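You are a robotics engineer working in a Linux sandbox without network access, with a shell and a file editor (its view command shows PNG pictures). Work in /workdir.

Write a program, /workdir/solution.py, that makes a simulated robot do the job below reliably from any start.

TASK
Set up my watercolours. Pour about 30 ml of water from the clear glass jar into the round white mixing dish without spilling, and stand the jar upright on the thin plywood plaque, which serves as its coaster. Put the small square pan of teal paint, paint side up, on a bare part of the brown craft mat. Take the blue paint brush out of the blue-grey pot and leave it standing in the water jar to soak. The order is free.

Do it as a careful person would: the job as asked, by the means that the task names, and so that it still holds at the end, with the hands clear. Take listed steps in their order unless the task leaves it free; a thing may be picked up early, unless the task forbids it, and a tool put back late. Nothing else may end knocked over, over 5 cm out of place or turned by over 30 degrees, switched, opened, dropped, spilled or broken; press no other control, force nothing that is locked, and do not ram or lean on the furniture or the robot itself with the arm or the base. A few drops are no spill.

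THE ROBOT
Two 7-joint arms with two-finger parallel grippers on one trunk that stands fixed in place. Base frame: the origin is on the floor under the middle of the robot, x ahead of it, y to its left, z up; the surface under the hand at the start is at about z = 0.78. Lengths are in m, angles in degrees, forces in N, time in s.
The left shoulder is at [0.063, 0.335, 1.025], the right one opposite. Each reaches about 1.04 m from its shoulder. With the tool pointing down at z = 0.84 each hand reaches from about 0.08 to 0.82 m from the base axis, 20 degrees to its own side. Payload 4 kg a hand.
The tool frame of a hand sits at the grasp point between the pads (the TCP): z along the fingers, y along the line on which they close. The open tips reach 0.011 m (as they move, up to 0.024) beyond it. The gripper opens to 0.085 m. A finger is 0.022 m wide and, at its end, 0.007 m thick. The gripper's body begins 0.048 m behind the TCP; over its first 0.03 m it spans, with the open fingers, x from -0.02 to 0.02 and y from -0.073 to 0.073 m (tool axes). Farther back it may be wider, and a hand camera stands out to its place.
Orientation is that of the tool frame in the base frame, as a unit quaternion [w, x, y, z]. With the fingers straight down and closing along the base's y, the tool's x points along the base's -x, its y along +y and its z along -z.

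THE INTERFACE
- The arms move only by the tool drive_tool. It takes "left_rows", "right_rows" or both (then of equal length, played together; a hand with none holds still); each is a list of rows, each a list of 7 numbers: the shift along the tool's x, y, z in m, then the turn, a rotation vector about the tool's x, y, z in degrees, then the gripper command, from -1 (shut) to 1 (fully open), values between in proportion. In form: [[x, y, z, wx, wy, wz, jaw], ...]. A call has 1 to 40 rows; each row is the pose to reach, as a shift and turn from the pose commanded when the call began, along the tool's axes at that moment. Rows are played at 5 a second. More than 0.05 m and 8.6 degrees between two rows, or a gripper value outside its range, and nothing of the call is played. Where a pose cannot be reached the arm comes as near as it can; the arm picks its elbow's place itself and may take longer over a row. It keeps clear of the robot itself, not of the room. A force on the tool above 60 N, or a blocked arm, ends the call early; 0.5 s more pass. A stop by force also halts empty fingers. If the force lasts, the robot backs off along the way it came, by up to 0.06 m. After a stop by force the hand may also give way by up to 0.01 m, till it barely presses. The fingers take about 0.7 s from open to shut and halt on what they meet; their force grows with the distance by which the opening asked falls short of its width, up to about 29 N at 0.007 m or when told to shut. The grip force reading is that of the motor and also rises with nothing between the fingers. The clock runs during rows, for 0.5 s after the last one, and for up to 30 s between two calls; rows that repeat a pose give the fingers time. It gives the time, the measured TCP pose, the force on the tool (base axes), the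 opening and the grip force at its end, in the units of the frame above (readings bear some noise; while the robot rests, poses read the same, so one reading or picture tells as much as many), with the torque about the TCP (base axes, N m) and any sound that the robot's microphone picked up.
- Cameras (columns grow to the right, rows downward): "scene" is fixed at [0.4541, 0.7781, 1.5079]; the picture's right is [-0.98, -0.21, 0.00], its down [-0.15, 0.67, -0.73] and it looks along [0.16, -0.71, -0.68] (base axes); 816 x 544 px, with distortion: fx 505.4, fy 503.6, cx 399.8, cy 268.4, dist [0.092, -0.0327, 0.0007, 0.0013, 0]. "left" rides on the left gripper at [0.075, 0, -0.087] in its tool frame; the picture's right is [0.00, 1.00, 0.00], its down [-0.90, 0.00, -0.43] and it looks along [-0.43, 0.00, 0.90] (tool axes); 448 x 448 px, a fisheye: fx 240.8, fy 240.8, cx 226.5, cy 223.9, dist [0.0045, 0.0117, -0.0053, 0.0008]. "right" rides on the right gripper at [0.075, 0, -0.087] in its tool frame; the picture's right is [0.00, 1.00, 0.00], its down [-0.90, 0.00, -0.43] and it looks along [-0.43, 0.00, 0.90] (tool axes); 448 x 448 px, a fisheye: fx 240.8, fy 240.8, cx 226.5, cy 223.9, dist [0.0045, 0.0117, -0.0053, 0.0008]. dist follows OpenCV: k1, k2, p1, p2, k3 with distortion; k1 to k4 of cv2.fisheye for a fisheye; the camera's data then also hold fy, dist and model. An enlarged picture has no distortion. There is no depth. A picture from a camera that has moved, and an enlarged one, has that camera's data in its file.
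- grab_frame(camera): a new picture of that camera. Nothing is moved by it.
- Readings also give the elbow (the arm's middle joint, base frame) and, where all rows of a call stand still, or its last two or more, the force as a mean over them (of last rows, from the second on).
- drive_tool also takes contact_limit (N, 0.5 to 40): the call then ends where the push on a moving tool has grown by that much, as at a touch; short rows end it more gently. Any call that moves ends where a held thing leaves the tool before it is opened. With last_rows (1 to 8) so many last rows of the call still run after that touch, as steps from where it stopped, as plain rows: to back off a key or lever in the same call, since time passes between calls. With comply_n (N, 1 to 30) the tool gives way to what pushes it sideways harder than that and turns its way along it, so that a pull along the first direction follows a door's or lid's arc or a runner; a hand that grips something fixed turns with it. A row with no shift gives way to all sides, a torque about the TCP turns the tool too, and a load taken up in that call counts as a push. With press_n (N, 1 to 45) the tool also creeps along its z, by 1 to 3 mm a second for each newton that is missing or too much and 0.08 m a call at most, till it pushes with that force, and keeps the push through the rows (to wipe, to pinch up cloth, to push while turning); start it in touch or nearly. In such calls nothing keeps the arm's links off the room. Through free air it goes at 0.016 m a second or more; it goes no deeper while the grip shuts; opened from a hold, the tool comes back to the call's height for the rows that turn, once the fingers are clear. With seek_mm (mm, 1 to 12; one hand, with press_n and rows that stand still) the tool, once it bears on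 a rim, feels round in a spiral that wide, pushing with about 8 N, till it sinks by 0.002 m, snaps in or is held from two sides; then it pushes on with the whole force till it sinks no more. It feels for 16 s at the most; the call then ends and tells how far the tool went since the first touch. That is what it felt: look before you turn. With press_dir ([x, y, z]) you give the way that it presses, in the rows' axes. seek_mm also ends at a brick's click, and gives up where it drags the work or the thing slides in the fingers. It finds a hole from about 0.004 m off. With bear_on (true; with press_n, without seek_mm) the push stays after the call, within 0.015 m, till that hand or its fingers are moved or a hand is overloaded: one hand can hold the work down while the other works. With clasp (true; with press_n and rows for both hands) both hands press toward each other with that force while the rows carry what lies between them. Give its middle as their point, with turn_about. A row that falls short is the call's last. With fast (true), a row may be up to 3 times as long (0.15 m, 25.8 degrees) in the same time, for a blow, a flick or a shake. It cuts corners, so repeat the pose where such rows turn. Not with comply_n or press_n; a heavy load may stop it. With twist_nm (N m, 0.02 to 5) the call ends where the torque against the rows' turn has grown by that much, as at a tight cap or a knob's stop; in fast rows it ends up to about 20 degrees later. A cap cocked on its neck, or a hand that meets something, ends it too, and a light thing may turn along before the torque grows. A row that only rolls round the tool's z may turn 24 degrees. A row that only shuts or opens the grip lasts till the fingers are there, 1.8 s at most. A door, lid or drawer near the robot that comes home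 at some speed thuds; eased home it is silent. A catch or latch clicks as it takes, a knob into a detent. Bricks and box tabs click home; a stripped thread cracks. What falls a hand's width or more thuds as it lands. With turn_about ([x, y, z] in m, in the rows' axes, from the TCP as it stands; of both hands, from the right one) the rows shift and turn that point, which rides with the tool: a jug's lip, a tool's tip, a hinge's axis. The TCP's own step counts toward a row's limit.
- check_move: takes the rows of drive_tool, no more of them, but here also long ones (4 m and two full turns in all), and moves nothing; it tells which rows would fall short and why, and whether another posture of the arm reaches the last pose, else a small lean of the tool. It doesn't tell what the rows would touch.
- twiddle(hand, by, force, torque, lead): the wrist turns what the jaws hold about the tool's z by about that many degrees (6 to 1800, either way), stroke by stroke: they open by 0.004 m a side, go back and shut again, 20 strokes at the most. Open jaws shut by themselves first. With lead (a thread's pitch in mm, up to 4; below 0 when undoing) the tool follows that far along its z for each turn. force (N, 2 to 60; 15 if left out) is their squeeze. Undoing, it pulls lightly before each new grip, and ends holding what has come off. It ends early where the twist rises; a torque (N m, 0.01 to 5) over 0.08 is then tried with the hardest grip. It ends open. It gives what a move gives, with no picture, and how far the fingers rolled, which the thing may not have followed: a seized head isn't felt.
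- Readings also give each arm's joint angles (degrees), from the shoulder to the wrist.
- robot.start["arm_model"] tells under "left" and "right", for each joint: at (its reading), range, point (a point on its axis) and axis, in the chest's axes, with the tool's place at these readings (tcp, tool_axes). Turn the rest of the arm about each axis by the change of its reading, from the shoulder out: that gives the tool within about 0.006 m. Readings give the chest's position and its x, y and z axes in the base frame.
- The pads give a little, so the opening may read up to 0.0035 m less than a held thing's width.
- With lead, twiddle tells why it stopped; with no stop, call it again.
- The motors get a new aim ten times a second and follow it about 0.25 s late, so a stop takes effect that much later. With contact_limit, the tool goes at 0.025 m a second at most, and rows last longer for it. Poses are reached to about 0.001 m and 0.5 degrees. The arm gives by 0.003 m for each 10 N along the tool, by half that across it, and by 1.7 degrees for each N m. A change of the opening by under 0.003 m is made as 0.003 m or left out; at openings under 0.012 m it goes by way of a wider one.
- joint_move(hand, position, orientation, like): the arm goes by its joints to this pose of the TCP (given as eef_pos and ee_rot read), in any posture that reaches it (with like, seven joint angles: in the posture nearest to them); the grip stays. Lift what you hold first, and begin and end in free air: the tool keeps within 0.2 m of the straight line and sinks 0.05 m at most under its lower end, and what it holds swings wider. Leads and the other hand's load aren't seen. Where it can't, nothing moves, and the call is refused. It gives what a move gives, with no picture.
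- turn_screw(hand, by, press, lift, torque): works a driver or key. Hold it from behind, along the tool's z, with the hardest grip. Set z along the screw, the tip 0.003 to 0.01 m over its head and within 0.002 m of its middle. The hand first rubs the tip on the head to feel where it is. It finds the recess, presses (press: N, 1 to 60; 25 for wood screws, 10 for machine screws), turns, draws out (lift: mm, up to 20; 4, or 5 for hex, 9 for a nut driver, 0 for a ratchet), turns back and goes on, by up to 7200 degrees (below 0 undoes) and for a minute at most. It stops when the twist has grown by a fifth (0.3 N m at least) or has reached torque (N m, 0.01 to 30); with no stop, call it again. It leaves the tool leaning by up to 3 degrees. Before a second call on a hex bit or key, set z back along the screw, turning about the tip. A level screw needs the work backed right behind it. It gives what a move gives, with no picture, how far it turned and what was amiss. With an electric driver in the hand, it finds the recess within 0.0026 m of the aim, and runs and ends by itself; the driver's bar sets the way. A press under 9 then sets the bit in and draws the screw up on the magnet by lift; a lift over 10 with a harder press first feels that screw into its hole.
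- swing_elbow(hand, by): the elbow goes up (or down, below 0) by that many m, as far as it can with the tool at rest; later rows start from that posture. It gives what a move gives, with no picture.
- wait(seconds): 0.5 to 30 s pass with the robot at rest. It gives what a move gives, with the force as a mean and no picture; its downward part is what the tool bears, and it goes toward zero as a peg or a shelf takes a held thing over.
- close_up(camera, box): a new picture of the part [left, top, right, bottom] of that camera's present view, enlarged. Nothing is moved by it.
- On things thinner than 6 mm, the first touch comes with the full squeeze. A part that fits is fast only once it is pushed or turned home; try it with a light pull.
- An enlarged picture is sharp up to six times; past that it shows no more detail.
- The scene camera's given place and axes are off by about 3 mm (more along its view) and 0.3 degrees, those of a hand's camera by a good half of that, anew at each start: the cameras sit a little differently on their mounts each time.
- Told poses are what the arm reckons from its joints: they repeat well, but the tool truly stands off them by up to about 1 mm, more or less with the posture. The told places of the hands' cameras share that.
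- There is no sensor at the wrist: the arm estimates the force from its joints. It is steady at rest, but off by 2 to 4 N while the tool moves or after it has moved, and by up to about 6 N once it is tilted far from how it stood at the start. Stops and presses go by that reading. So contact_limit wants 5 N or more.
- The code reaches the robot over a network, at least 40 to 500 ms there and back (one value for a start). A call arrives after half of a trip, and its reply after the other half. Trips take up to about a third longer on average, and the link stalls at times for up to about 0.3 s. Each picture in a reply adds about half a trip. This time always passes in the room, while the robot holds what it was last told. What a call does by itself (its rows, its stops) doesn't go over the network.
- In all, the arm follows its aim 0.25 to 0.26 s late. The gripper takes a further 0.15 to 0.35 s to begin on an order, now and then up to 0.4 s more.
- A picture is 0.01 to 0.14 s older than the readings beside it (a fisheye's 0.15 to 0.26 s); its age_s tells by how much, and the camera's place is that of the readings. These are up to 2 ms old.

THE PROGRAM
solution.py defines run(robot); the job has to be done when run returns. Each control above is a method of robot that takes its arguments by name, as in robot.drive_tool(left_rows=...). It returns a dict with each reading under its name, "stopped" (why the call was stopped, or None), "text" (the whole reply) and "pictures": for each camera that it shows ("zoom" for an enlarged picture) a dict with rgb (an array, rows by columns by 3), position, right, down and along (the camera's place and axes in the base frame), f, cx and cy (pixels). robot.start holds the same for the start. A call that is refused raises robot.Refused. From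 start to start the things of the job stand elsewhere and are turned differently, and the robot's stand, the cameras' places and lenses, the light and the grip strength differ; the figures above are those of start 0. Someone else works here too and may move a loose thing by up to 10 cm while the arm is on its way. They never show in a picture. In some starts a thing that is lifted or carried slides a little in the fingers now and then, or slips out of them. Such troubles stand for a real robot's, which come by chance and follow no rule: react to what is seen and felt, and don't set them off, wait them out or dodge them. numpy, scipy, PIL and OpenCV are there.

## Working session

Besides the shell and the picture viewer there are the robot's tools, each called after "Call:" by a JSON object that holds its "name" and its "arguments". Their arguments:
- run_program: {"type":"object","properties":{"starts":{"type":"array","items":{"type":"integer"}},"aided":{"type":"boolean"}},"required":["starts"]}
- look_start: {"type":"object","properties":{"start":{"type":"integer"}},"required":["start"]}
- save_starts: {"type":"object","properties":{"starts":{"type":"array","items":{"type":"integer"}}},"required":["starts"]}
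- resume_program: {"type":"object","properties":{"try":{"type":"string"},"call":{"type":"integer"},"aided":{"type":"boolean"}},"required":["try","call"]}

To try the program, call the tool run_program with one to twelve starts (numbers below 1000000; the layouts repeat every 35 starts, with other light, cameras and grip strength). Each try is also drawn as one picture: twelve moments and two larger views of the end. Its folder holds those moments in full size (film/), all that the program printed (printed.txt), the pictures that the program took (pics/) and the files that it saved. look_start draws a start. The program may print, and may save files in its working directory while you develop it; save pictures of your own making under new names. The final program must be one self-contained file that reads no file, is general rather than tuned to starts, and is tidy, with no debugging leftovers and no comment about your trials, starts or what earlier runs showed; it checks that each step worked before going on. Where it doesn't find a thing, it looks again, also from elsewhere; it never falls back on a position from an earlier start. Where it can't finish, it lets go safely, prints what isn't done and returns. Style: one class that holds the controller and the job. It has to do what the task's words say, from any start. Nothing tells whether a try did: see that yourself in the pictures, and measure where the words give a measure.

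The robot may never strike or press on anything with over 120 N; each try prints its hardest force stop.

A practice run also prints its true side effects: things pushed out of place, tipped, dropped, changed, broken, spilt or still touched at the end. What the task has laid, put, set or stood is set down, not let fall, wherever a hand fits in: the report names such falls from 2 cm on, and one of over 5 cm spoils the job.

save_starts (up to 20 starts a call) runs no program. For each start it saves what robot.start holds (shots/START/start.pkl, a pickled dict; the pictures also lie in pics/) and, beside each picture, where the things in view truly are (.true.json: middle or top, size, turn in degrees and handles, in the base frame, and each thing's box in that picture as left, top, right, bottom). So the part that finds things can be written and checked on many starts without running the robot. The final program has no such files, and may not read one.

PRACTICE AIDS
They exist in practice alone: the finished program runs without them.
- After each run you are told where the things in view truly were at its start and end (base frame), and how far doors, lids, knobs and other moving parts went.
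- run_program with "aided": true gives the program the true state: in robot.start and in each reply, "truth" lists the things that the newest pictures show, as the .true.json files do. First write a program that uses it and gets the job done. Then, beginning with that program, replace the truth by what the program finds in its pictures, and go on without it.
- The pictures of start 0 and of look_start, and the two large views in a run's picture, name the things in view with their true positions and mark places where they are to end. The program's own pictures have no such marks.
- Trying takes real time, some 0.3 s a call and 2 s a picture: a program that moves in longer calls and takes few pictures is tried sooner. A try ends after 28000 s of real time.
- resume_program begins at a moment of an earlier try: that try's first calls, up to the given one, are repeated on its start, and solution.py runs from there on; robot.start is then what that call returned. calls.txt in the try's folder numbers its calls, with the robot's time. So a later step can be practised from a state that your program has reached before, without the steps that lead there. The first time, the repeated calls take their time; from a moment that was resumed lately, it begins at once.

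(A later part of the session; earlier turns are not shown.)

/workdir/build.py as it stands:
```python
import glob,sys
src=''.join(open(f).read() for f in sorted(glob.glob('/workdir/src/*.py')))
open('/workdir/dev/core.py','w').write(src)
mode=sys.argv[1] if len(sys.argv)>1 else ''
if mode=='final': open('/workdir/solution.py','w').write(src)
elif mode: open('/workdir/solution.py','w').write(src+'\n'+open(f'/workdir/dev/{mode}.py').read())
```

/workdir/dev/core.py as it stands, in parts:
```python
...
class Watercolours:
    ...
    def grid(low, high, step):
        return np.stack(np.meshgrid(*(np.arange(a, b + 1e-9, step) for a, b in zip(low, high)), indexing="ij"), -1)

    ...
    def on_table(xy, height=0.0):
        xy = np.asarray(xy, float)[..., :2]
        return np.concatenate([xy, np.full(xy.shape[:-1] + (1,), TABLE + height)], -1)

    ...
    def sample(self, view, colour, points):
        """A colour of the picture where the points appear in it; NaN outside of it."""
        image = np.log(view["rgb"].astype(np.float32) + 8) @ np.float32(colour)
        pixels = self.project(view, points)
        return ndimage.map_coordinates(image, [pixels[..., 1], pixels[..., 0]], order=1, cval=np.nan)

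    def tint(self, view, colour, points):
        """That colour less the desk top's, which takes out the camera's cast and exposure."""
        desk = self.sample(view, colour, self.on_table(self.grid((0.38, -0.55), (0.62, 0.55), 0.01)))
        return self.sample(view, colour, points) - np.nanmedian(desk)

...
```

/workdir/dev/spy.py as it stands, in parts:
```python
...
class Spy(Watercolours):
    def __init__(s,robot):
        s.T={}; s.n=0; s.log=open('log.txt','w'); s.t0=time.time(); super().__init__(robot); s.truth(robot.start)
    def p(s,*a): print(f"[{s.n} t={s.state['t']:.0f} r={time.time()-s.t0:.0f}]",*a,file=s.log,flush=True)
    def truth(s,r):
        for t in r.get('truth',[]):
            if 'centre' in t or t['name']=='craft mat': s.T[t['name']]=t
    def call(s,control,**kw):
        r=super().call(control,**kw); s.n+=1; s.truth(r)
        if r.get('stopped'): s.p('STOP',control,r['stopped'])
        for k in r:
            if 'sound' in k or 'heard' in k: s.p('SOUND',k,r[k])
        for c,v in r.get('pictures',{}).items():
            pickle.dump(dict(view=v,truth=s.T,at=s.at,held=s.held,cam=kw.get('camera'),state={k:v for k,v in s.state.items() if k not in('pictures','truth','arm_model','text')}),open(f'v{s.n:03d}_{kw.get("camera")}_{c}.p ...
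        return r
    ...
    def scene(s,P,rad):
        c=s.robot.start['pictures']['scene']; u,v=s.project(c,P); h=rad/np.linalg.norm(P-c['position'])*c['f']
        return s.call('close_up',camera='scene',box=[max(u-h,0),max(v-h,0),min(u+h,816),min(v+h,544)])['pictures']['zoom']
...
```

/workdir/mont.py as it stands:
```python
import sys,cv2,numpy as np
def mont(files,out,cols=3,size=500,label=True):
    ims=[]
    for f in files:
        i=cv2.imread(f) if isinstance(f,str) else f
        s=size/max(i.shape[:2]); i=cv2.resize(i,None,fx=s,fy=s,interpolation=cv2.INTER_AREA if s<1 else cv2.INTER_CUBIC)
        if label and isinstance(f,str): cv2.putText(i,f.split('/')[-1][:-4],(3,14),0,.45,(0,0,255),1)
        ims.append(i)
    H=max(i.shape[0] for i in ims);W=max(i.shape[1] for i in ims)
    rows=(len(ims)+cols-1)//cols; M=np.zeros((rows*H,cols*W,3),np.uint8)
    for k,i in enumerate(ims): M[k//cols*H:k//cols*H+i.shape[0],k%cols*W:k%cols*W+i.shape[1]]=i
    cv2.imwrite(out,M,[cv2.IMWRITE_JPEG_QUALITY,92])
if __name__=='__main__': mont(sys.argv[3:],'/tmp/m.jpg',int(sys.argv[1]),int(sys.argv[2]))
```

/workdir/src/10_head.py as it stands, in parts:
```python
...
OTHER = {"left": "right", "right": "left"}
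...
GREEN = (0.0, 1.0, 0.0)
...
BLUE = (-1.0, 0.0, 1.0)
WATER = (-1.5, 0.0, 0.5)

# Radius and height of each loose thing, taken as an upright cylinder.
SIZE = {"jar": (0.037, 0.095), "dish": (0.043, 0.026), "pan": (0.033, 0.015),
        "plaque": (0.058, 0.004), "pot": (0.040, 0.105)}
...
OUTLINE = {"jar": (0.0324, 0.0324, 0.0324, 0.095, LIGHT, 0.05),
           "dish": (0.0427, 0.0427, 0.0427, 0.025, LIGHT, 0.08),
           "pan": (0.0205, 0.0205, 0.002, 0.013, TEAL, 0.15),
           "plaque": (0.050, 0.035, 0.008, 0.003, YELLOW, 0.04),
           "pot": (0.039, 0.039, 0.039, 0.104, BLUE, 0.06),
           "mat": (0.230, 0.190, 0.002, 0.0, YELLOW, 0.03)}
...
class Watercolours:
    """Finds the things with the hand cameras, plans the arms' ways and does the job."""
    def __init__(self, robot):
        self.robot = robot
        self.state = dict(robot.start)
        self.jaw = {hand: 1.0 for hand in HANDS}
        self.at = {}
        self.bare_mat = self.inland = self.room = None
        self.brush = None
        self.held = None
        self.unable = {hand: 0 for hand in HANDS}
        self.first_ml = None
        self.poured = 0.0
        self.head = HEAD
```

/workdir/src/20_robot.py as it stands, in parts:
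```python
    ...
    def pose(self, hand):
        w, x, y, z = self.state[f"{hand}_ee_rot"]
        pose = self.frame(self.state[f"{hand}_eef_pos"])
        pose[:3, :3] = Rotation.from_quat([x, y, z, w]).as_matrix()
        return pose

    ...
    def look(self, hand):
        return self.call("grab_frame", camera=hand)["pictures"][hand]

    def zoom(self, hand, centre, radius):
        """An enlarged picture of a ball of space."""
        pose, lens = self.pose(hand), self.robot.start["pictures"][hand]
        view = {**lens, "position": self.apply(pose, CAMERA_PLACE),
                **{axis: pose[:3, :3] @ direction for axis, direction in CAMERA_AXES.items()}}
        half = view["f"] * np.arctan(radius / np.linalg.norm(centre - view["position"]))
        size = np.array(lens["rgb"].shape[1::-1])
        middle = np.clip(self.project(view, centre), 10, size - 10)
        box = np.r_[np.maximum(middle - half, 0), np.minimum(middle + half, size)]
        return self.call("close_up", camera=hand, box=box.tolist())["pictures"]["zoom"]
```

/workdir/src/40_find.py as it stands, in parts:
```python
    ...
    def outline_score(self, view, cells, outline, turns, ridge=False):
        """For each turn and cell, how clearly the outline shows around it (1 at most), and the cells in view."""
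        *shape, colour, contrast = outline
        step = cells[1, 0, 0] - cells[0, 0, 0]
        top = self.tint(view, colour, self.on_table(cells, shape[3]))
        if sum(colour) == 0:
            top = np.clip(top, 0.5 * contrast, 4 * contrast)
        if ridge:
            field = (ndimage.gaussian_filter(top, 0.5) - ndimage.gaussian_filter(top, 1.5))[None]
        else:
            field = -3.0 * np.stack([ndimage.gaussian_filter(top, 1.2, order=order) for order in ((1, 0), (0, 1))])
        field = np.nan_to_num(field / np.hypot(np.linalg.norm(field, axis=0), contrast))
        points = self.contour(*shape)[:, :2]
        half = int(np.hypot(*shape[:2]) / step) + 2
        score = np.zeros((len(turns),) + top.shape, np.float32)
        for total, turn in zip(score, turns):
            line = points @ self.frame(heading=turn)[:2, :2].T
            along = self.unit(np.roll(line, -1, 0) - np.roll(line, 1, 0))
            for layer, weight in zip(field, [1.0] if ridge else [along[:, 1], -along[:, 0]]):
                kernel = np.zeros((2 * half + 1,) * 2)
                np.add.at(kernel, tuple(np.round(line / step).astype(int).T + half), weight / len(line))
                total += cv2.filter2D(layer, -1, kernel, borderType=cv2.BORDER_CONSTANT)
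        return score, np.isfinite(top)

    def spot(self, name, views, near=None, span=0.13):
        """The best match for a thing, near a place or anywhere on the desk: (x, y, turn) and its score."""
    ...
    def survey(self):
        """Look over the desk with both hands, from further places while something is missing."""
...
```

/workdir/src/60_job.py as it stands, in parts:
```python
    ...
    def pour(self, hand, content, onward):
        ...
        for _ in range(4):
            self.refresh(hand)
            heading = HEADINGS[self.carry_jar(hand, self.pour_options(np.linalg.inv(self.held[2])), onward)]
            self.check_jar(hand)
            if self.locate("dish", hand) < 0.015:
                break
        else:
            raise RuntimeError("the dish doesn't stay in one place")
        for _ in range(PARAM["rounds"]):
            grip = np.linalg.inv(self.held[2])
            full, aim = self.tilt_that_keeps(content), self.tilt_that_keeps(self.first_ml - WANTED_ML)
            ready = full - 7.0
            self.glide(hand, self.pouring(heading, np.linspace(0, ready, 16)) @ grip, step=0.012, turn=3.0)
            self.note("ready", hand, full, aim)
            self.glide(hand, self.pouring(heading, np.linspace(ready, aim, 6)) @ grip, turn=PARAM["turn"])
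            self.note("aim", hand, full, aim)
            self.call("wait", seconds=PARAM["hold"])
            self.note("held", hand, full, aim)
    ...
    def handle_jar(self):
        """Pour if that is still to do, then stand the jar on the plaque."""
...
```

```bash
cd /workdir && ls runs runs/007_start0 && cat runs/007_start0/log.txt | cut -c1-220 && cat runs/007_start0/calls.txt | cut -c1-160 | head -70
```

```text
runs:
003_start0
004_start0
005_start0
006_start36
006_start37
006_start38
006_start39
006_start40
006_start41
007_start0

runs/007_start0:
calls.txt
film
film.png
log.txt
pics
printed.txt
solution.py
v003_left_left.pkl
v004_right_right.pkl
v008_left_left.pkl
v010_left_left.pkl
v014_left_left.pkl
v015_right_right.pkl
v027_left_left.pkl
v028_right_right.pkl
v032_left_left.pkl
v033_left_zoom.pkl
v035_left_zoom.pkl
v039_left_zoom.pkl
v040_left_left.pkl
v041_right_right.pkl
v044_left_zoom.pkl
v045_left_left.pkl
[4 t=19 r=15] survey jar [1. 2.] 0.78
[4 t=19 r=15] survey mat [4. 4.] 0.47
[4 t=19 r=16] survey dish [-1.  4.] 0.94
[4 t=19 r=17] survey pan [-1.  3.] 0.9
[4 t=19 r=17] survey pot [1. 4.] 0.7
[4 t=19 r=20] survey plaque [0. 2.] 0.84
[6 t=30 r=27] choose left 0 0.405 0.0 True
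[7 t=35 r=30]   at left [0.5808 0.255  0.9141] 36 [10.4, 35.6, 4.1, 81.5, -2.8, 62.8, -41.7] F [0.0, -0.2, 0.6] 0.0851
[8 t=35 r=48] locate pan [-1.2  0.7] 0.93 0.86
[9 t=37 r=50]   at left [0.5795 0.254  0.8434] 36 [10.5, 40.7, 4.0, 86.6, -3.5, 52.7, -41.7] F [1.4, -1.4, 1.6] 0.0851
[10 t=37 r=51] locate pan [-1.4  1.3] 0.94 0.81
[11 t=40 r=53]   at left [0.5803 0.2537 0.8045] 36 [10.4, 44.2, 3.8, 88.3, -3.7, 47.6, -41.1] F [0.9, 0.0, -1.6] 0.0851
[13 t=44 r=57]   at left [0.5796 0.2535 0.8198] 36 [11.1, 42.8, 4.4, 87.6, -3.4, 49.8, -42.0] F [-0.3, -1.1, -2.7] 0.0501
[15 t=44 r=58] refresh jar [-1.  4.] 0.66
[15 t=44 r=58] refresh dish [-3.  4.] 0.88
[15 t=44 r=59] refresh pot [3. 4.] 0.71
[15 t=44 r=59] refresh plaque [0. 2.] 0.89
[16 t=44 r=60] choose left 23 1.702 0.0 True
[17 t=50 r=65]   at left [0.7286 0.4514 0.8199] 0 [-12.0, 63.8, -4.6, 41.4, 3.9, 75.0, 9.2] F [1.2, -1.7, -0.9] 0.0501
[18 t=52 r=67]   at left [0.7286 0.4523 0.8126] 0 [-11.8, 63.8, -4.3, 42.7, 4.1, 73.3, 8.6] F [0.7, -0.3, 3.6] 0.0501
[19 t=54 r=69] STOP drive_tool stopped in row 7 (left hand): the force on the tool changed by as much as was asked; the commanded pose now lies on the row's line, as far along as the tool got
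[20 t=56 r=71] STOP drive_tool stopped in row 7 (left hand): the force on the tool changed by as much as was asked; the commanded pose now lies on the row's line, as far along as the tool got
[21 t=58 r=73] STOP drive_tool stopped in row 7 (left hand): the force on the tool changed by as much as was asked; the commanded pose now lies on the row's line, as far along as the tool got
[21 t=58 r=73]   lowered 8.2 F [0.2, -1.2, 0.1]
[23 t=62 r=76]   at left [0.728  0.4525 0.8871] 0 [-11.7, 60.7, -4.3, 35.8, 3.7, 83.6, 9.3] F [2.2, -2.0, -0.4] 0.068
[28 t=73 r=86] survey jar [-1.  2.] 0.77
[28 t=73 r=87] survey mat [4. 4.] 0.47
[28 t=73 r=87] survey dish [-1.  4.] 0.93
[28 t=73 r=88] survey pan [-2.  4.] 0.91
[28 t=73 r=88] survey pot [-1.  4.] 0.71
[28 t=73 r=91] survey plaque [0. 2.] 0.85
[30 t=84 r=98] choose left 14 0.846 0.0 True
[31 t=89 r=102]   at left [0.5818 0.0321 0.9315] -60 [-26.7, 51.4, -60.3, 112.3, -7.0, -3.6, 62.2] F [2.0, 1.3, -1.5] 0.0848
[32 t=89 r=103] near jar [3. 0.] 0.83
[33 t=89 r=104] gauge True [1.3 1.4 1.5] tilt 0.0 0 ml 139.7 [1.  0.9]
[34 t=92 r=105]   at left [0.6008 0.0037 0.8839] -60 [-20.1, 58.1, -56.0, 108.9, -5.1, -8.3, 63.1] F [2.8, 1.0, -1.4] 0.0848
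[35 t=92 r=106] gauge True [1.5 1.3 1.6] tilt 0.0 0 ml 139.5 [1.   0.88]
[36 t=96 r=109]   at left [ 0.6262 -0.0397  0.8493] -61 [-12.2, 63.1, -52.2, 102.1, -4.6, -10.2, 63.1] F [1.4, 2.0, -0.6] 0.0848
[38 t=100 r=113]   at left [ 0.6258 -0.0398  0.8666] -60 [-12.1, 60.6, -52.2, 102.2, -5.6, -8.9, 62.0] F [2.4, 0.6, -3.0] 0.0739
[39 t=100 r=114] gauge False [1.1 0.7 2.1] tilt 0.1 0 ml 139.2 [1.   0.76]
[41 t=100 r=116] refresh dish [ 89. -30.] 0.8
[41 t=100 r=116] refresh pan [0. 8.] 0.58
[41 t=100 r=116] refresh pot [3. 4.] 0.72
[41 t=100 r=117] refresh plaque [0. 0.] 0.88
[42 t=100 r=118] choose left 6 4.782 0.528 True
[43 t=107 r=124]   at left [0.6789 0.1454 0.8723] -100 [-24.0, 80.2, -66.3, 48.8, 10.3, 75.4, 93.0] F [-1.4, 0.5, -3.8] 0.0739
[44 t=107 r=127] gauge False [2.4 0.1 1.6] tilt 0.6 0 ml 136.4 [1.   0.74]
[45 t=107 r=128] locate dish [ 58.3 -72.3] 0.53 0.36
1 9.5 s joint_move
2 18.7 s joint_move
3 18.9 s grab_frame
4 19.1 s grab_frame
5 30.5 s joint_move
6 30.7 s check_move
7 35.1 s drive_tool
8 35.3 s grab_frame
9 37.0 s drive_tool
10 37.2 s grab_frame
11 40.1 s drive_tool
12 42.5 s drive_tool
13 44.1 s drive_tool
14 44.2 s grab_frame
15 44.4 s grab_frame
16 45.3 s check_move
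17 50.0 s drive_tool
18 51.6 s drive_tool
19 53.7 s drive_tool
20 55.7 s drive_tool
21 57.9 s drive_tool
22 59.5 s drive_tool
23 61.6 s drive_tool
24 63.7 s drive_tool
25 68.3 s joint_move
26 72.7 s joint_move
27 72.8 s grab_frame
28 73.0 s grab_frame
29 83.9 s joint_move
30 84.1 s check_move
31 89.2 s drive_tool
32 89.3 s grab_frame
33 89.6 s close_up
34 91.8 s drive_tool
35 91.9 s close_up
36 95.9 s drive_tool
37 98.0 s drive_tool
38 99.8 s drive_tool
39 99.9 s close_up
40 100.4 s grab_frame
41 100.6 s grab_frame
42 101.5 s check_move
43 107.3 s drive_tool
44 107.5 s close_up
45 107.9 s grab_frame
```

```bash
cd /workdir && python3 - <<'E'
import pickle
d=pickle.load(open('runs/007_start0/v028_right_right.pkl','rb'))
for k,v in d['truth'].items(): print(k,v)
E
cat > solution.py <<'E'
import numpy as np
def run(robot):
    s=robot.start
    print(s['left_eef_pos'],s['left_force'],s['left_gripper_width'])
    for i in range(7):
        r=robot.drive_tool(left_rows=[[0,0,0.001,0,0,0,-1],[0,0,0.002,0,0,0,-1],[0,0,0.002,0,0,0,-1],[0,0,0.002,0,0,0,-1]])
        print(r['left_eef_pos'],r['left_force'],r['left_ft_torque'],r['left_gripper_width'],r['stopped'])
    for i in range(7):
        r=robot.drive_tool(left_rows=[[0,0,-0.001,0,0,0,-1],[0,0,-0.002,0,0,0,-1],[0,0,-0.002,0,0,0,-1],[0,0,-0.002,0,0,0,-1]])
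        print(r['left_eef_pos'],r['left_force'],r['left_ft_torque'],r['left_gripper_width'],r['stopped'])
    r=robot.drive_tool(left_rows=[[0,0,0.001*k,0,0,0,-1] for k in range(1,14)],contact_limit=7)
    print(r['text'])
    r=robot.wait(seconds=1)
    print(r['left_eef_pos'],r['left_force'])
E
```

```text
water jar {'name': 'water jar', 'centre': [0.625, -0.042, 0.827], 'size': [0.074, 0.074, 0.095], 'yaw': -100.0, 'tilt': 0, 'foot_top_z': [0.78, 0.875]}
mixing dish {'name': 'mixing dish', 'centre': [0.575, 0.078, 0.793], 'size': [0.086, 0.084, 0.026], 'yaw': -8.0, 'tilt': 0, 'foot_top_z': [0.78, 0.806]}
paint pan {'name': 'paint pan', 'centre': [0.728, 0.452, 0.788], 'size': [0.05, 0.05, 0.015], 'yaw': 90.0, 'tilt': 0, 'foot_top_z': [0.78, 0.795]}
craft mat {'name': 'craft mat', 'top': [0.85, 0.28, 0.78], 'size': [0.42, 0.34], 'yaw': -90.0}
paint brush {'name': 'paint brush', 'centre': [0.743, -0.184, 0.88], 'size': [0.015, 0.015, 0.2], 'yaw': -90.0, 'tilt': 26, 'foot_top_z': [0.787, 0.974]}
plywood plaque {'name': 'plywood plaque', 'centre': [0.556, -0.366, 0.782], 'size': [0.1, 0.07, 0.004], 'yaw': 139.0, 'tilt': 0, 'foot_top_z': [0.78, 0.784]}
brush pot {'name': 'brush pot', 'centre': [0.743, -0.158, 0.832], 'size': [0.08, 0.08, 0.105], 'yaw': -90.0, 'tilt': 0, 'foot_top_z': [0.78, 0.885]}
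ink bottle cap {'name': 'ink bottle cap', 'centre': [0.718, 0.021, 0.829], 'size': [0.028, 0.028, 0.014], 'yaw': -140.0, 'tilt': 0, 'foot_top_z': [0.822, 0.836]}
white journal card {'name': 'white journal card', 'centre': [0.831, 0.309, 0.781], 'corners': [[0.935, 0.374, 0.781], [0.732, 0.383, 0.781], [0.726, 0.244, 0.781], [0.929, 0.235, 0.781]], 'top_z': 0.781, 'own_corners': [[0.732, 0.383, 0.781], [0.726, 0.244, 0.781], [0.929, 0.235, 0.781], [0.935, 0.374, 0.781]], 'lies_open': 1.0}
ink bottle {'name': 'ink bottle', 'centre': [0.718, 0.021, 0.806], 'size': [0.038, 0.038, 0.053], 'yaw': -140.0, 'tilt': 0, 'foot_top_z': [0.78, 0.833]}
dictionary page {'name': 'dictionary page', 'centre': [0.857, 0.202, 0.781], 'corners': [[0.967, 0.14, 0.783], [0.947, 0.292, 0.781], [0.747, 0.265, 0.781], [0.768, 0.111, 0.783]], 'top_z': 0.783, 'own_corners': [[0.747, 0.265, 0.781], [0.768, 0.111, 0.783], [0.967, 0.14, 0.783], [0.947, 0.292, 0.781]], 'lies_open': 1.0}
cream card panel {'name': 'cream card panel', 'centre': [0.871, 0.139, 0.781], 'corners': [[0.969, 0.127, 0.781], [0.918, 0.226, 0.781], [0.774, 0.152, 0.781], [0.825, 0.053, 0.781]], 'top_z': 0.781, 'own_corners': [[0.774, 0.152, 0.781], [0.825, 0.053, 0.781], [0.969, 0.127, 0.781], [0.918, 0.226, 0.781]], 'lies_open': 1.0}
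marker {'name': 'marker', 'centre': [0.813, 0.029, 0.787], 'size': [0.015, 0.014, 0.142], 'yaw': -73.0, 'tilt': 90, 'foot_top_z': [0.78, 0.794]}
burnisher {'name': 'burnisher', 'centre': [0.768, 0.555, 0.783], 'size': [0.145, 0.022, 0.006], 'yaw': -3.0, 'tilt': 0, 'foot_top_z': [0.78, 0.786]}
marker cap {'name': 'marker cap', 'centre': [0.87, 0.047, 0.787], 'size': [0.015, 0.014, 0.035], 'yaw': -73.0, 'tilt': 90, 'foot_top_z': [0.78, 0.794]}
glue stick {'name': 'glue stick', 'centre': [0.965, 0.555, 0.823], 'size': [0.026, 0.026, 0.087], 'yaw': -90.0, 'tilt': 0, 'foot_top_z': [0.78, 0.867]}
glue stick cap {'name': 'glue stick cap', 'centre': [0.965, 0.555, 0.863], 'size': [0.027, 0.027, 0.026], 'yaw': -90.0, 'tilt': 0, 'foot_top_z': [0.85, 0.876]}
embossing folder {'name': 'embossing folder', 'centre': [0.845, 0.728, 0.819], 'handles': [[0.845, 0.641, 0.819]], 'moves': 'turns', 'axis': [-1.0, 0.0, 0.0], 'pivot': [0.845, 0.809, 0.82], 'now': -0.0, 'shut_open': [0.0, 97.0]}
press carriage {'name': 'press carriage', 'centre': [0.845, 0.735, 0.81], 'moves': 'slides', 'axis': [0.0, 1.0, 0.0], 'now': -0.0, 'shut_open': [0.0, 0.265]}
kraft card {'name': 'kraft card', 'centre': [0.995, 0.72, 0.781], 'corners': [[1.035, 0.669, 0.781], [1.029, 0.774, 0.781], [0.955, 0.77, 0.781], [0.961, 0.665, 0.781]], 'top_z': 0.781, 'own_corners': [[0.955, 0.77, 0.781], [0.961, 0.665, 0.781], [1.035, 0.669, 0.781], [1.029, 0.774, 0.781]], 'lies_open': 1.0}
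```

Call:
{"name": "resume_program", "arguments": {"try": "007_start0", "call": 18}}

```text
start 0: the program ran to its end; ended at 76 s after 16 calls; force stops 0; side effects: paint cake is still touched; picture: runs/008_start0/film.png
truly, at the start (base frame, m): water jar middle [0.625, -0.042, 0.827], turned -100.0 degrees; mixing dish middle [0.575, 0.078, 0.793], turned -8.0 degrees; front plaque face top [0.556, -0.366, 0.784], turned 142.0 degrees; paint pan middle [0.581, 0.253, 0.787], turned 125.0 degrees; craft mat top [0.85, 0.28, 0.78], turned -90.0 degrees; paint brush middle [0.743, -0.184, 0.88], turned -90.0 degrees; water jar top [0.625, -0.042, 0.786], turned -100.0 degrees; plywood plaque middle [0.556, -0.366, 0.782], turned 139.0 degrees; brush pot middle [0.743, -0.158, 0.832], turned -90.0 degrees
truly, at the end (base frame, m): water jar middle [0.625, -0.042, 0.827], turned -100.0 degrees; mixing dish middle [0.575, 0.078, 0.793], turned -8.0 degrees; front plaque face top [0.556, -0.366, 0.784], turned 142.0 degrees; paint pan middle [0.728, 0.452, 0.788], turned 90.0 degrees; craft mat top [0.85, 0.28, 0.78], turned -90.0 degrees; paint brush middle [0.743, -0.184, 0.88], turned -90.0 degrees; water jar top [0.625, -0.042, 0.786], turned -100.0 degrees; burnisher middle [0.768, 0.555, 0.783], turned -3.0 degrees; white journal card middle [0.831, 0.309, 0.781], its own corners [[0.732, 0.383, 0.781], [0.726, 0.244, 0.781], [0.929, 0.235, 0.781], [0.935, 0.374, 0.781]], 100% lying open; glue stick middle [0.965, 0.555, 0.823], turned -90.0 degrees; glue stick cap middle [0.965, 0.555, 0.863], turned -90.0 degrees; dictionary page middle [0.857, 0.202, 0.781], its own corners [[0.747, 0.265, 0.781], [0.768, 0.111, 0.783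], [0.967, 0.14, 0.783], [0.947, 0.292, 0.781]], 100% lying open; embossing folder middle [0.845, 0.728, 0.819], turned to -0.0 degrees (shut 0.0, open 97.0); press carriage middle [0.845, 0.735, 0.81], slid to -0.0 (shut 0.0, open 0.265); cream card panel middle [0.871, 0.139, 0.781], its own corners [[0.774, 0.152, 0.781], [0.825, 0.053, 0.781], [0.969, 0.127, 0.781], [0.918, 0.226, 0.781]], 100% lying open; kraft card middle [0.995, 0.72, 0.781], its own corners [[0.955, 0.77, 0.781], [0.961, 0.665, 0.781], [1.035, 0.669, 0.781], [1.029, 0.774, 0.781]], 100% lying open
truly, parts that move: embossing folder turns from 0 (shut) to 97 (open) degrees: -0 at the start, -0 to -0 on the way, -0 at the end; press carriage slides from 0 (shut) to 265 (open) mm: -0 at the start, -0 to -0 on the way, -0 at the end
[0.7287, 0.4524, 0.8126] [0.7, -0.3, 3.6] 0.0501
[0.7286, 0.4523, 0.8126] [1.8, -0.3, 5.9] [0.12, 0.38, 0.05] 0.0501 None
[0.729, 0.4523, 0.8122] [-0.7, -0.3, 8.8] [0.06, 0.45, 0.05] 0.0501 None
[0.7292, 0.4523, 0.8122] [0.2, -0.1, 10.0] [0.05, 0.41, 0.04] 0.0501 None
[0.7294, 0.4523, 0.8122] [-0.9, -0.2, 12.5] [0.04, 0.41, 0.04] 0.0501 None
[0.7297, 0.4523, 0.8122] [-2.2, -0.4, 14.9] [0.03, 0.39, 0.04] 0.0501 None
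[0.7299, 0.4522, 0.8121] [-2.2, -0.3, 17.0] [0.03, 0.37, 0.05] 0.0501 None
[0.7303, 0.4522, 0.812] [-3.5, -0.7, 19.6] [0.08, 0.36, 0.06] 0.0501 None
[0.7308, 0.4523, 0.8119] [-2.3, -1.4, 17.0] [0.1, 0.32, 0.07] 0.0501 None
[0.731, 0.4523, 0.8119] [0.5, -0.9, 14.1] [0.09, 0.29, 0.06] 0.0501 None
[0.731, 0.4523, 0.812] [1.2, 0.1, 11.6] [0.09, 0.24, 0.05] 0.0501 None
[0.7309, 0.4522, 0.812] [2.1, 0.3, 9.2] [0.09, 0.19, 0.05] 0.0501 None
[0.7305, 0.4522, 0.812] [2.5, 0.3, 6.8] [0.1, 0.14, 0.06] 0.0501 None
[0.7302, 0.452, 0.812] [1.8, 0.1, 4.7] [0.12, 0.1, 0.06] 0.0501 None
[0.7289, 0.4525, 0.8121] [2.4, -0.2, 2.7] [0.18, 0.27, -0.02] 0.0501 None
t: 73.9
left_eef_pos: [0.7287, 0.4524, 0.8121]
left_ee_rot: [-0.001, 1.0, 0.002, 0.004]
left_force: [1.2, -1.2, 1.5]
left_ft_torque: [0.32, 0.28, -0.02]
left_gripper_width: 0.0501
left_grasp_force: 28.3
left_joint angles: [-11.8, 63.7, -4.2, 43.1, 4.1, 72.9, 8.5]
left_elbow: [0.4279, 0.412, 1.2121]
right_eef_pos: [0.4201, -0.4801, 1.22]
right_ee_rot: [-0.127, 0.866, 0.401, 0.272]
right_force: [2.1, -1.2, 0.1]
right_ft_torque: [-0.04, 0.18, 0.43]
right_gripper_width: 0.0851
right_grasp_force: 0.1
right_joint angles: [80.1, -42.2, 68.4, 76.7, 16.1, 91.3, 46.5]
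right_elbow: [0.0221, -0.6059, 1.3398]
left joints allow a turn about the tool's z of: [180.0, -200.0]
chest position: [-0.0, -0.0001, 1.0248]
chest axes: [[1.0, 0.0, 0.0001], [0.0, 1.0, 0.0], [-0.0001, 0.0, 1.0]]
stopped in row 7 (left hand): the force on the tool changed by as much as was asked; the commanded pose now lies on the row's line, as far along as the tool got
[0.7278, 0.4519, 0.8123] [1.2, -0.8, -0.6]
```

```bash
cd /workdir && cat > solution.py <<'E'
import numpy as np,pickle
def run(robot):
    s=robot.start
    print(s['left_eef_pos'],s['left_force'],s['left_gripper_width'])
    r=robot.grab_frame(camera='left')
    pickle.dump(r,open('a.pkl','wb'))
    for t in r['truth']:
        if 'pan' in t['name'] or 'cake' in t['name']: print(t)
E
python3 - <<'E'
import pickle
for f in ['v010_left_left','v014_left_left']:
    d=pickle.load(open(f'/workdir/runs/007_start0/{f}.pkl','rb'))
    print(d['truth']['paint pan'],d['state']['left_eef_pos'])
E
```

```text
{'name': 'paint pan', 'centre': [0.581, 0.253, 0.787], 'size': [0.05, 0.05, 0.015], 'yaw': 125.0, 'tilt': 0, 'foot_top_z': [0.78, 0.795]} [0.5795, 0.254, 0.8434]
{'name': 'paint pan', 'centre': [0.58, 0.253, 0.802], 'size': [0.05, 0.05, 0.015], 'yaw': 126.0, 'tilt': 0, 'foot_top_z': [0.794, 0.81]} [0.5796, 0.2535, 0.8198]
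```

Call:
{"name": "resume_program", "arguments": {"try": "007_start0", "call": 17, "aided": true}}

```text
start 0: the program ran to its end; ended at 50 s after 1 calls; force stops 0; side effects: paint cake is still touched; picture: runs/009_start0/film.png
truly, at the start (base frame, m): water jar middle [0.625, -0.042, 0.827], turned -100.0 degrees; mixing dish middle [0.575, 0.078, 0.793], turned -8.0 degrees; front plaque face top [0.556, -0.366, 0.784], turned 142.0 degrees; paint pan middle [0.581, 0.253, 0.787], turned 125.0 degrees; craft mat top [0.85, 0.28, 0.78], turned -90.0 degrees; paint brush middle [0.743, -0.184, 0.88], turned -90.0 degrees; water jar top [0.625, -0.042, 0.786], turned -100.0 degrees; plywood plaque middle [0.556, -0.366, 0.782], turned 139.0 degrees; brush pot middle [0.743, -0.158, 0.832], turned -90.0 degrees
truly, at the end (base frame, m): water jar middle [0.625, -0.042, 0.827], turned -100.0 degrees; mixing dish middle [0.575, 0.078, 0.793], turned -8.0 degrees; front plaque face top [0.556, -0.366, 0.784], turned 142.0 degrees; paint pan middle [0.729, 0.451, 0.795], turned 90.0 degrees; craft mat top [0.85, 0.28, 0.78], turned -90.0 degrees; paint brush middle [0.743, -0.184, 0.88], turned -90.0 degrees; water jar top [0.625, -0.042, 0.786], turned -100.0 degrees; burnisher middle [0.768, 0.555, 0.783], turned -3.0 degrees; white journal card middle [0.831, 0.309, 0.781], its own corners [[0.732, 0.383, 0.781], [0.726, 0.244, 0.781], [0.929, 0.235, 0.781], [0.935, 0.374, 0.781]], 100% lying open; glue stick middle [0.965, 0.555, 0.823], turned -90.0 degrees; glue stick cap middle [0.965, 0.555, 0.863], turned -90.0 degrees; dictionary page middle [0.857, 0.202, 0.781], its own corners [[0.747, 0.265, 0.781], [0.768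, 0.111, 0.783], [0.967, 0.14, 0.783], [0.947, 0.292, 0.781]], 100% lying open; embossing folder middle [0.845, 0.728, 0.819], turned to -0.0 degrees (shut 0.0, open 97.0); press carriage middle [0.845, 0.735, 0.81], slid to -0.0 (shut 0.0, open 0.265); cream card panel middle [0.871, 0.139, 0.781], its own corners [[0.774, 0.152, 0.781], [0.825, 0.053, 0.781], [0.969, 0.127, 0.781], [0.918, 0.226, 0.781]], 100% lying open; kraft card middle [0.995, 0.72, 0.781], its own corners [[0.955, 0.77, 0.781], [0.961, 0.665, 0.781], [1.035, 0.669, 0.781], [1.029, 0.774, 0.781]], 100% lying open
truly, parts that move: embossing folder turns from 0 (shut) to 97 (open) degrees: -0 at the start, -0 to -0 on the way, -0 at the end; press carriage slides from 0 (shut) to 265 (open) mm: -0 at the start, -0 to -0 on the way, -0 at the end
[0.7287, 0.4514, 0.82] [1.2, -1.7, -0.9] 0.0501
{'name': 'paint pan', 'centre': [0.729, 0.451, 0.795], 'size': [0.05, 0.05, 0.015], 'yaw': 90.0, 'tilt': 0, 'foot_top_z': [0.788, 0.803]}
{'name': 'cream card panel', 'centre': [0.871, 0.139, 0.781], 'corners': [[0.969, 0.127, 0.781], [0.918, 0.226, 0.781], [0.774, 0.152, 0.781], [0.825, 0.053, 0.781]], 'top_z': 0.781, 'own_corners': [[0.774, 0.152, 0.781], [0.825, 0.053, 0.781], [0.969, 0.127, 0.781], [0.918, 0.226, 0.781]], 'lies_open': 1.0}
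```

```bash
cd /workdir && cat > vw.py <<'E'
import sys,pickle,cv2,numpy as np
from mont import mont
ims=[]
for f in sys.argv[3:]:
    d=pickle.load(open(f,'rb')); i=np.ascontiguousarray(d['view']['rgb'][...,::-1])
    s=int(sys.argv[2])/max(i.shape[:2]); i=cv2.resize(i,None,fx=s,fy=s,interpolation=cv2.INTER_CUBIC if s>1 else cv2.INTER_AREA)
    cv2.putText(i,f.split('/')[-2][:3]+' '+f.split('/')[-1][:-4],(3,14),0,.45,(0,0,255),1); ims.append(i)
mont(ims,'/tmp/m.jpg',int(sys.argv[1]),int(sys.argv[2]))
E
R=runs/007_start0; python3 vw.py 3 448 $R/v003* $R/v004* $R/v014* $R/v040* $R/v041* $R/v045*
```

```text
(no output)
```

View /tmp/m.jpg

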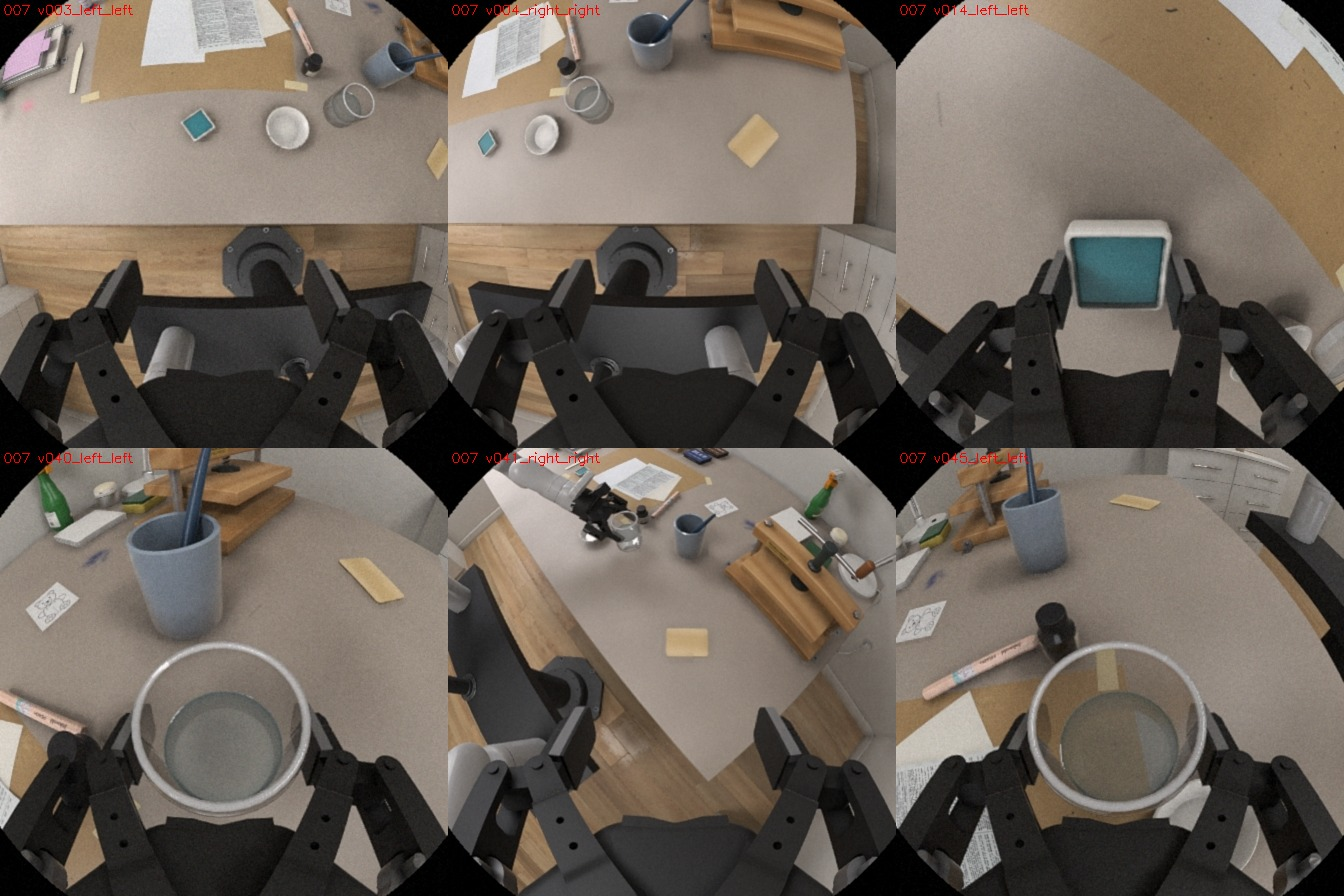

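```bash
cd /workdir && python3 - <<'E'
import re
p='src/40_find.py'; s=open(p).read()
s=s.replace("""        top = self.tint(view, colour, self.on_table(cells, shape[3]))
        if sum(colour) == 0:""","""        plane = self.on_table(cells, shape[3])
        top = self.tint(view, colour, plane)
        seen = np.isfinite(top)
        top[ndimage.binary_dilation(self.tint(view, GREEN, plane) < GRIPPER_DARK)] = np.nan
        if sum(colour) == 0:""").replace("return score, np.isfinite(top)","return score, seen")
open(p,'w').write(s)
p='src/10_head.py'; s=open(p).read()
s=s.replace("WATER = (-1.5, 0.0, 0.5)\n","WATER = (-1.5, 0.0, 0.5)\nGRIPPER_DARK = -1.0\n")
open(p,'w').write(s)
E
python3 build.py && cat > dev/off.py <<'E'
import sys,pickle,glob,numpy as np,cv2,time
sys.path.insert(0,'/workdir/dev'); sys.path.insert(0,'/workdir')
from core import *
from mont import mont
np.set_printoptions(precision=4,suppress=True,linewidth=200)
NAMES={'jar':'water jar','dish':'mixing dish','pan':'paint pan','plaque':'plywood plaque','pot':'brush pot','mat':'craft mat','brush':'paint brush'}
class R: start={}
def W(d=None):
    s=Watercolours(R())
    if d: s.state=d['state']; s.at=dict(d['at']); s.held=d['held']
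    return s
def L(p): return pickle.load(open(sorted(glob.glob('/workdir/runs/'+p))[0],'rb'))
def true(d,n):
    T=d['truth'][NAMES[n]]; return np.array(T.get('centre',T.get('top')))
E
cat > /tmp/a.py <<'E'
from off import *
for f in ['007*/v014*','007*/v015*','007*/v040*','007*/v041*','007*/v045*']:
    d=L(f); s=W(d); v=d['view']
    g=np.log(v['rgb'][...,1]+8.)
    print(f, 'gripper', np.percentile(g[380:440,160:290],[5,50,95])-np.nanmedian(s.sample(v,GREEN,s.on_table(s.grid((0.38,-.55),(.62,.55),.01)))))
    for n in SIZE:
        t=true(d,n); p,sc=s.spot(n,[v],t); print('   ',n,((p[:2]-t[:2])*1000).round(),round(float(sc),2))
E
PYTHONPATH=dev python3 /tmp/a.py; python3 -c "
import pickle;d=pickle.load(open('/workdir/runs/006_start36/survey.pkl','rb'));print(type(d),d.keys() if hasattr(d,'keys') else len(d))"
```

```text
<class 'dict'> dict_keys(['views', 'first', 'truth'])Traceback (most recent call last):
  File "/tmp/a.py", line 1, in <module>
    from off import *
  File "/workdir/dev/off.py", line 1, in <module>
    import sys,pickle,glob,numpy as np,cv2,time
ModuleNotFoundError: No module named 'cv2'
```

```bash
cd /workdir && echo $PYTHONPATH; cat > py <<'E'
#!/bin/bash
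PYTHONPATH=$PYTHONPATH:/workdir/dev:/workdir exec python3 "$@"
E
chmod +x py; ./py /tmp/a.py
```

```text
007*/v014* gripper [-0.7881 -0.3127 -0.117 ]
    jar [-52. 114.] 0.3
    dish [ 62. 114.] 0.41
    pan [-10.  -6.] 0.64
    plaque [ 2. 30.] 0.17
    pot [-200. -200.] 0.0
007*/v015* gripper [-1.2684 -1.0027 -0.8775]
    jar [-2.  4.] 0.6
    dish [-2.  4.] 0.89
    pan [ 6. 20.] 0.26
    plaque [0. 2.] 0.89
    pot [-6.  6.] 0.36
007*/v040* gripper [-1.7868 -1.354  -1.1807]
    jar [2. 2.] 0.32
    dish [  50. -114.] 0.32
    pan [-200. -200.] 0.0
    plaque [4. 2.] 0.85
    pot [8. 0.] 0.4
007*/v041* gripper [-1.2841 -1.02   -0.8709]
    jar [ 8. 18.] 0.31
    dish [ 52. -92.] 0.41
    pan [0. 8.] 0.58
    plaque [0. 0.] 0.88
    pot [-6.  8.] 0.33
007*/v045* gripper [-1.8087 -1.2553 -1.094 ]
    jar [2. 0.] 0.31
    dish [ 60. -74.] 0.31
    pan [-200. -200.] 0.0
    plaque [8. 4.] 0.78
    pot [ 2. -6.] 0.43
```

```bash
cd /workdir && python3 - <<'E'
p='src/40_find.py'; s=open(p).read()
s=s.replace("""        top[ndimage.binary_dilation(self.tint(view, GREEN, plane) < GRIPPER_DARK)] = np.nan
        if sum(colour) == 0:
            top = np.clip(top, 0.5 * contrast, 4 * contrast)
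""","""        if sum(colour) == 0:
            top = np.clip(top, 0.5 * contrast, 4 * contrast)
        else:
            top[self.tint(view, GREEN, plane) < GRIPPER_DARK] = np.nan
""")
open(p,'w').write(s)
p='src/10_head.py'; s=open(p).read()
s=s.replace("GRIPPER_DARK = -1.0","GRIPPER_DARK = -0.8")
open(p,'w').write(s)
E
python3 build.py; ./py /tmp/a.py; cat > /tmp/b.py <<'E'
from off import *
for k in range(36,42):
    d=pickle.load(open(f'/workdir/runs/006_start{k}/survey.pkl','rb')); s=W()
    out=[]
    for n in OUTLINE:
        t=true(d,n); p,sc=s.spot(n,d['views'][:2]); out.append(f"{n} {((p[:2]-t[:2])*1000).round()} {sc:.2f}")
    print(k,*out)
E
./py /tmp/b.py
```

```text
007*/v014* gripper [-0.7881 -0.3127 -0.117 ]
    jar [-52. 116.] 0.27
    dish [ 62. 114.] 0.41
    pan [-10.  -6.] 0.64
    plaque [ 2. 30.] 0.17
    pot [-200. -200.] 0.0
007*/v015* gripper [-1.2684 -1.0027 -0.8775]
    jar [-2.  4.] 0.59
    dish [-2.  4.] 0.89
    pan [ 2. 28.] 0.56
    plaque [0. 2.] 0.89
    pot [2. 4.] 0.7
007*/v040* gripper [-1.7868 -1.354  -1.1807]
    jar [2. 2.] 0.37
    dish [  48. -114.] 0.31
    pan [-200. -200.] 0.0
    plaque [4. 2.] 0.85
    pot [ 6. -2.] 0.61
007*/v041* gripper [-1.2841 -1.02   -0.8709]
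    jar [ 8. 18.] 0.31
    dish [ 52. -92.] 0.41
    pan [0. 8.] 0.58
    plaque [0. 0.] 0.88
    pot [4. 4.] 0.72
007*/v045* gripper [-1.8087 -1.2553 -1.094 ]
    jar [2. 0.] 0.32
    dish [ 64. -76.] 0.32
    pan [-200. -200.] 0.0
    plaque [8. 4.] 0.78
    pot [ 4. -6.] 0.6Traceback (most recent call last):
  File "/tmp/b.py", line 6, in <module>
    t=true(d,n); p,sc=s.spot(n,d['views'][:2]); out.append(f"{n} {((p[:2]-t[:2])*1000).round()} {sc:.2f}")
                               ~~~~~~~~~~^^^^
KeyError: slice(None, 2, None)
```

```bash
cd /workdir && python3 -c "
import pickle;d=pickle.load(open('/workdir/runs/006_start36/survey.pkl','rb'));print(d['views'].keys(),type(d['first']),type(d['truth']))"; sed -i "s/d\['views'\]\[:2\]/list(d['views'].values())[:2]/" /tmp/b.py; ./py /tmp/b.py
```

```text
dict_keys(['left', 'right', 'scene']) <class 'dict'> <class 'dict'>
36 jar [2. 3.] 0.65 dish [2. 3.] 0.90 pan [0. 0.] 0.90 plaque [3. 2.] 0.84 pot [3. 2.] 0.69 mat [ 0. -2.] 0.58
37 jar [4. 3.] 0.71 dish [2. 5.] 0.84 pan [2. 3.] 0.88 plaque [3. 2.] 0.86 pot [3. 2.] 0.71 mat [ 2. -2.] 0.65
38 jar [2. 2.] 0.74 dish [2. 5.] 0.85 pan [1. 3.] 0.89 plaque [2. 2.] 0.86 pot [1. 2.] 0.70 mat [ 2. -2.] 0.66
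39 jar [0. 6.] 0.53 dish [-1.  3.] 0.81 pan [-1.  3.] 0.87 plaque [2. 1.] 0.85 pot [1. 2.] 0.60 mat [0. 4.] 0.59
40 jar [ 3. -2.] 0.72 dish [3. 1.] 0.86 pan [ 5. -2.] 0.88 plaque [ 2. -3.] 0.88 pot [ 7. -2.] 0.67 mat [ 4. -8.] 0.51Traceback (most recent call last):
  File "/tmp/b.py", line 6, in <module>
    t=true(d,n); p,sc=s.spot(n,list(d['views'].values())[:2]); out.append(f"{n} {((p[:2]-t[:2])*1000).round()} {sc:.2f}")
  File "/workdir/dev/off.py", line 14, in true
    T=d['truth'][NAMES[n]]; return np.array(T.get('centre',T.get('top')))
      ~~~~~~~~~~^^^^^^^^^^
KeyError: 'plywood plaque'
```

```bash
cd /workdir && cat >> dev/spy.py <<'E'
    def save(s,**extra):
        pickle.dump(({k:v for k,v in s.__dict__.items() if k not in('robot','log','state','t0')},extra),open(f'ck{s.n:03d}.pkl','wb')); s.p('CHECKPOINT',s.n)
    def load(s,path):
        d,extra=pickle.load(open('/workdir/runs/'+path,'rb')); s.__dict__.update(d); return extra
E
python3 - <<'E'
p='/workdir/src/60_job.py'; s=open(p).read()
s=s.replace("""        for _ in range(PARAM["rounds"]):
""","""        self.note("prepour", hand, heading, content)
        self.pour_rounds(hand, heading, content)

    def pour_rounds(self, hand, heading, content):
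        for _ in range(PARAM["rounds"]):
""")
open(p,'w').write(s)
p='/workdir/src/20_robot.py'; s=open(p).read()
s=s.replace('pose, lens = self.pose(hand), self.robot.start["pictures"][hand]','pose, lens = self.pose(hand), self.lens[hand]')
s=s.replace('''        return self.call("grab_frame", camera=hand)["pictures"][hand]''','''        self.lens[hand] = self.call("grab_frame", camera=hand)["pictures"][hand]
        return self.lens[hand]''')
open(p,'w').write(s)
p='/workdir/src/10_head.py'; s=open(p).read()
s=s.replace("        self.at = {}\n","        self.lens = {}\n        self.at = {}\n")
open(p,'w').write(s)
p='/workdir/dev/spy.py'; s=open(p).read()
s=s.replace("c=s.robot.start['pictures']['scene'];","c=s.sc;").replace("s.truth(robot.start)\n","s.truth(robot.start); s.sc=robot.start.get('pictures',{}).get('scene')\n")
open(p,'w').write(s)
E
cat > dev/pour1.py <<'E'
PARAM=dict(rounds=1,turn=2.0,hold=3.0,back=3.0)
exec(open('/workdir/dev/spy.py').read())
class Dev(Spy):
    def note(s,kind,*a):
        super().note(kind,*a)
        if kind in('aim','held','poured'): s.scene(s.on_table(s.at['dish'],.035),.085)
        if kind=='poured': s.zoom(a[0],s.on_table(s.at['dish'],.015),.07)
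        if kind=='prepour': s.save(hand=a[0],heading=a[1],content=a[2])
        if kind=='over': s.look(a[0]); s.look(OTHER[a[0]])
def run(robot):
    s=Dev(robot); s.survey(); s.handle_jar(); s.save(); s.survey(); s.p('end')
E
python3 build.py pour1
```

```text
(no output)
```

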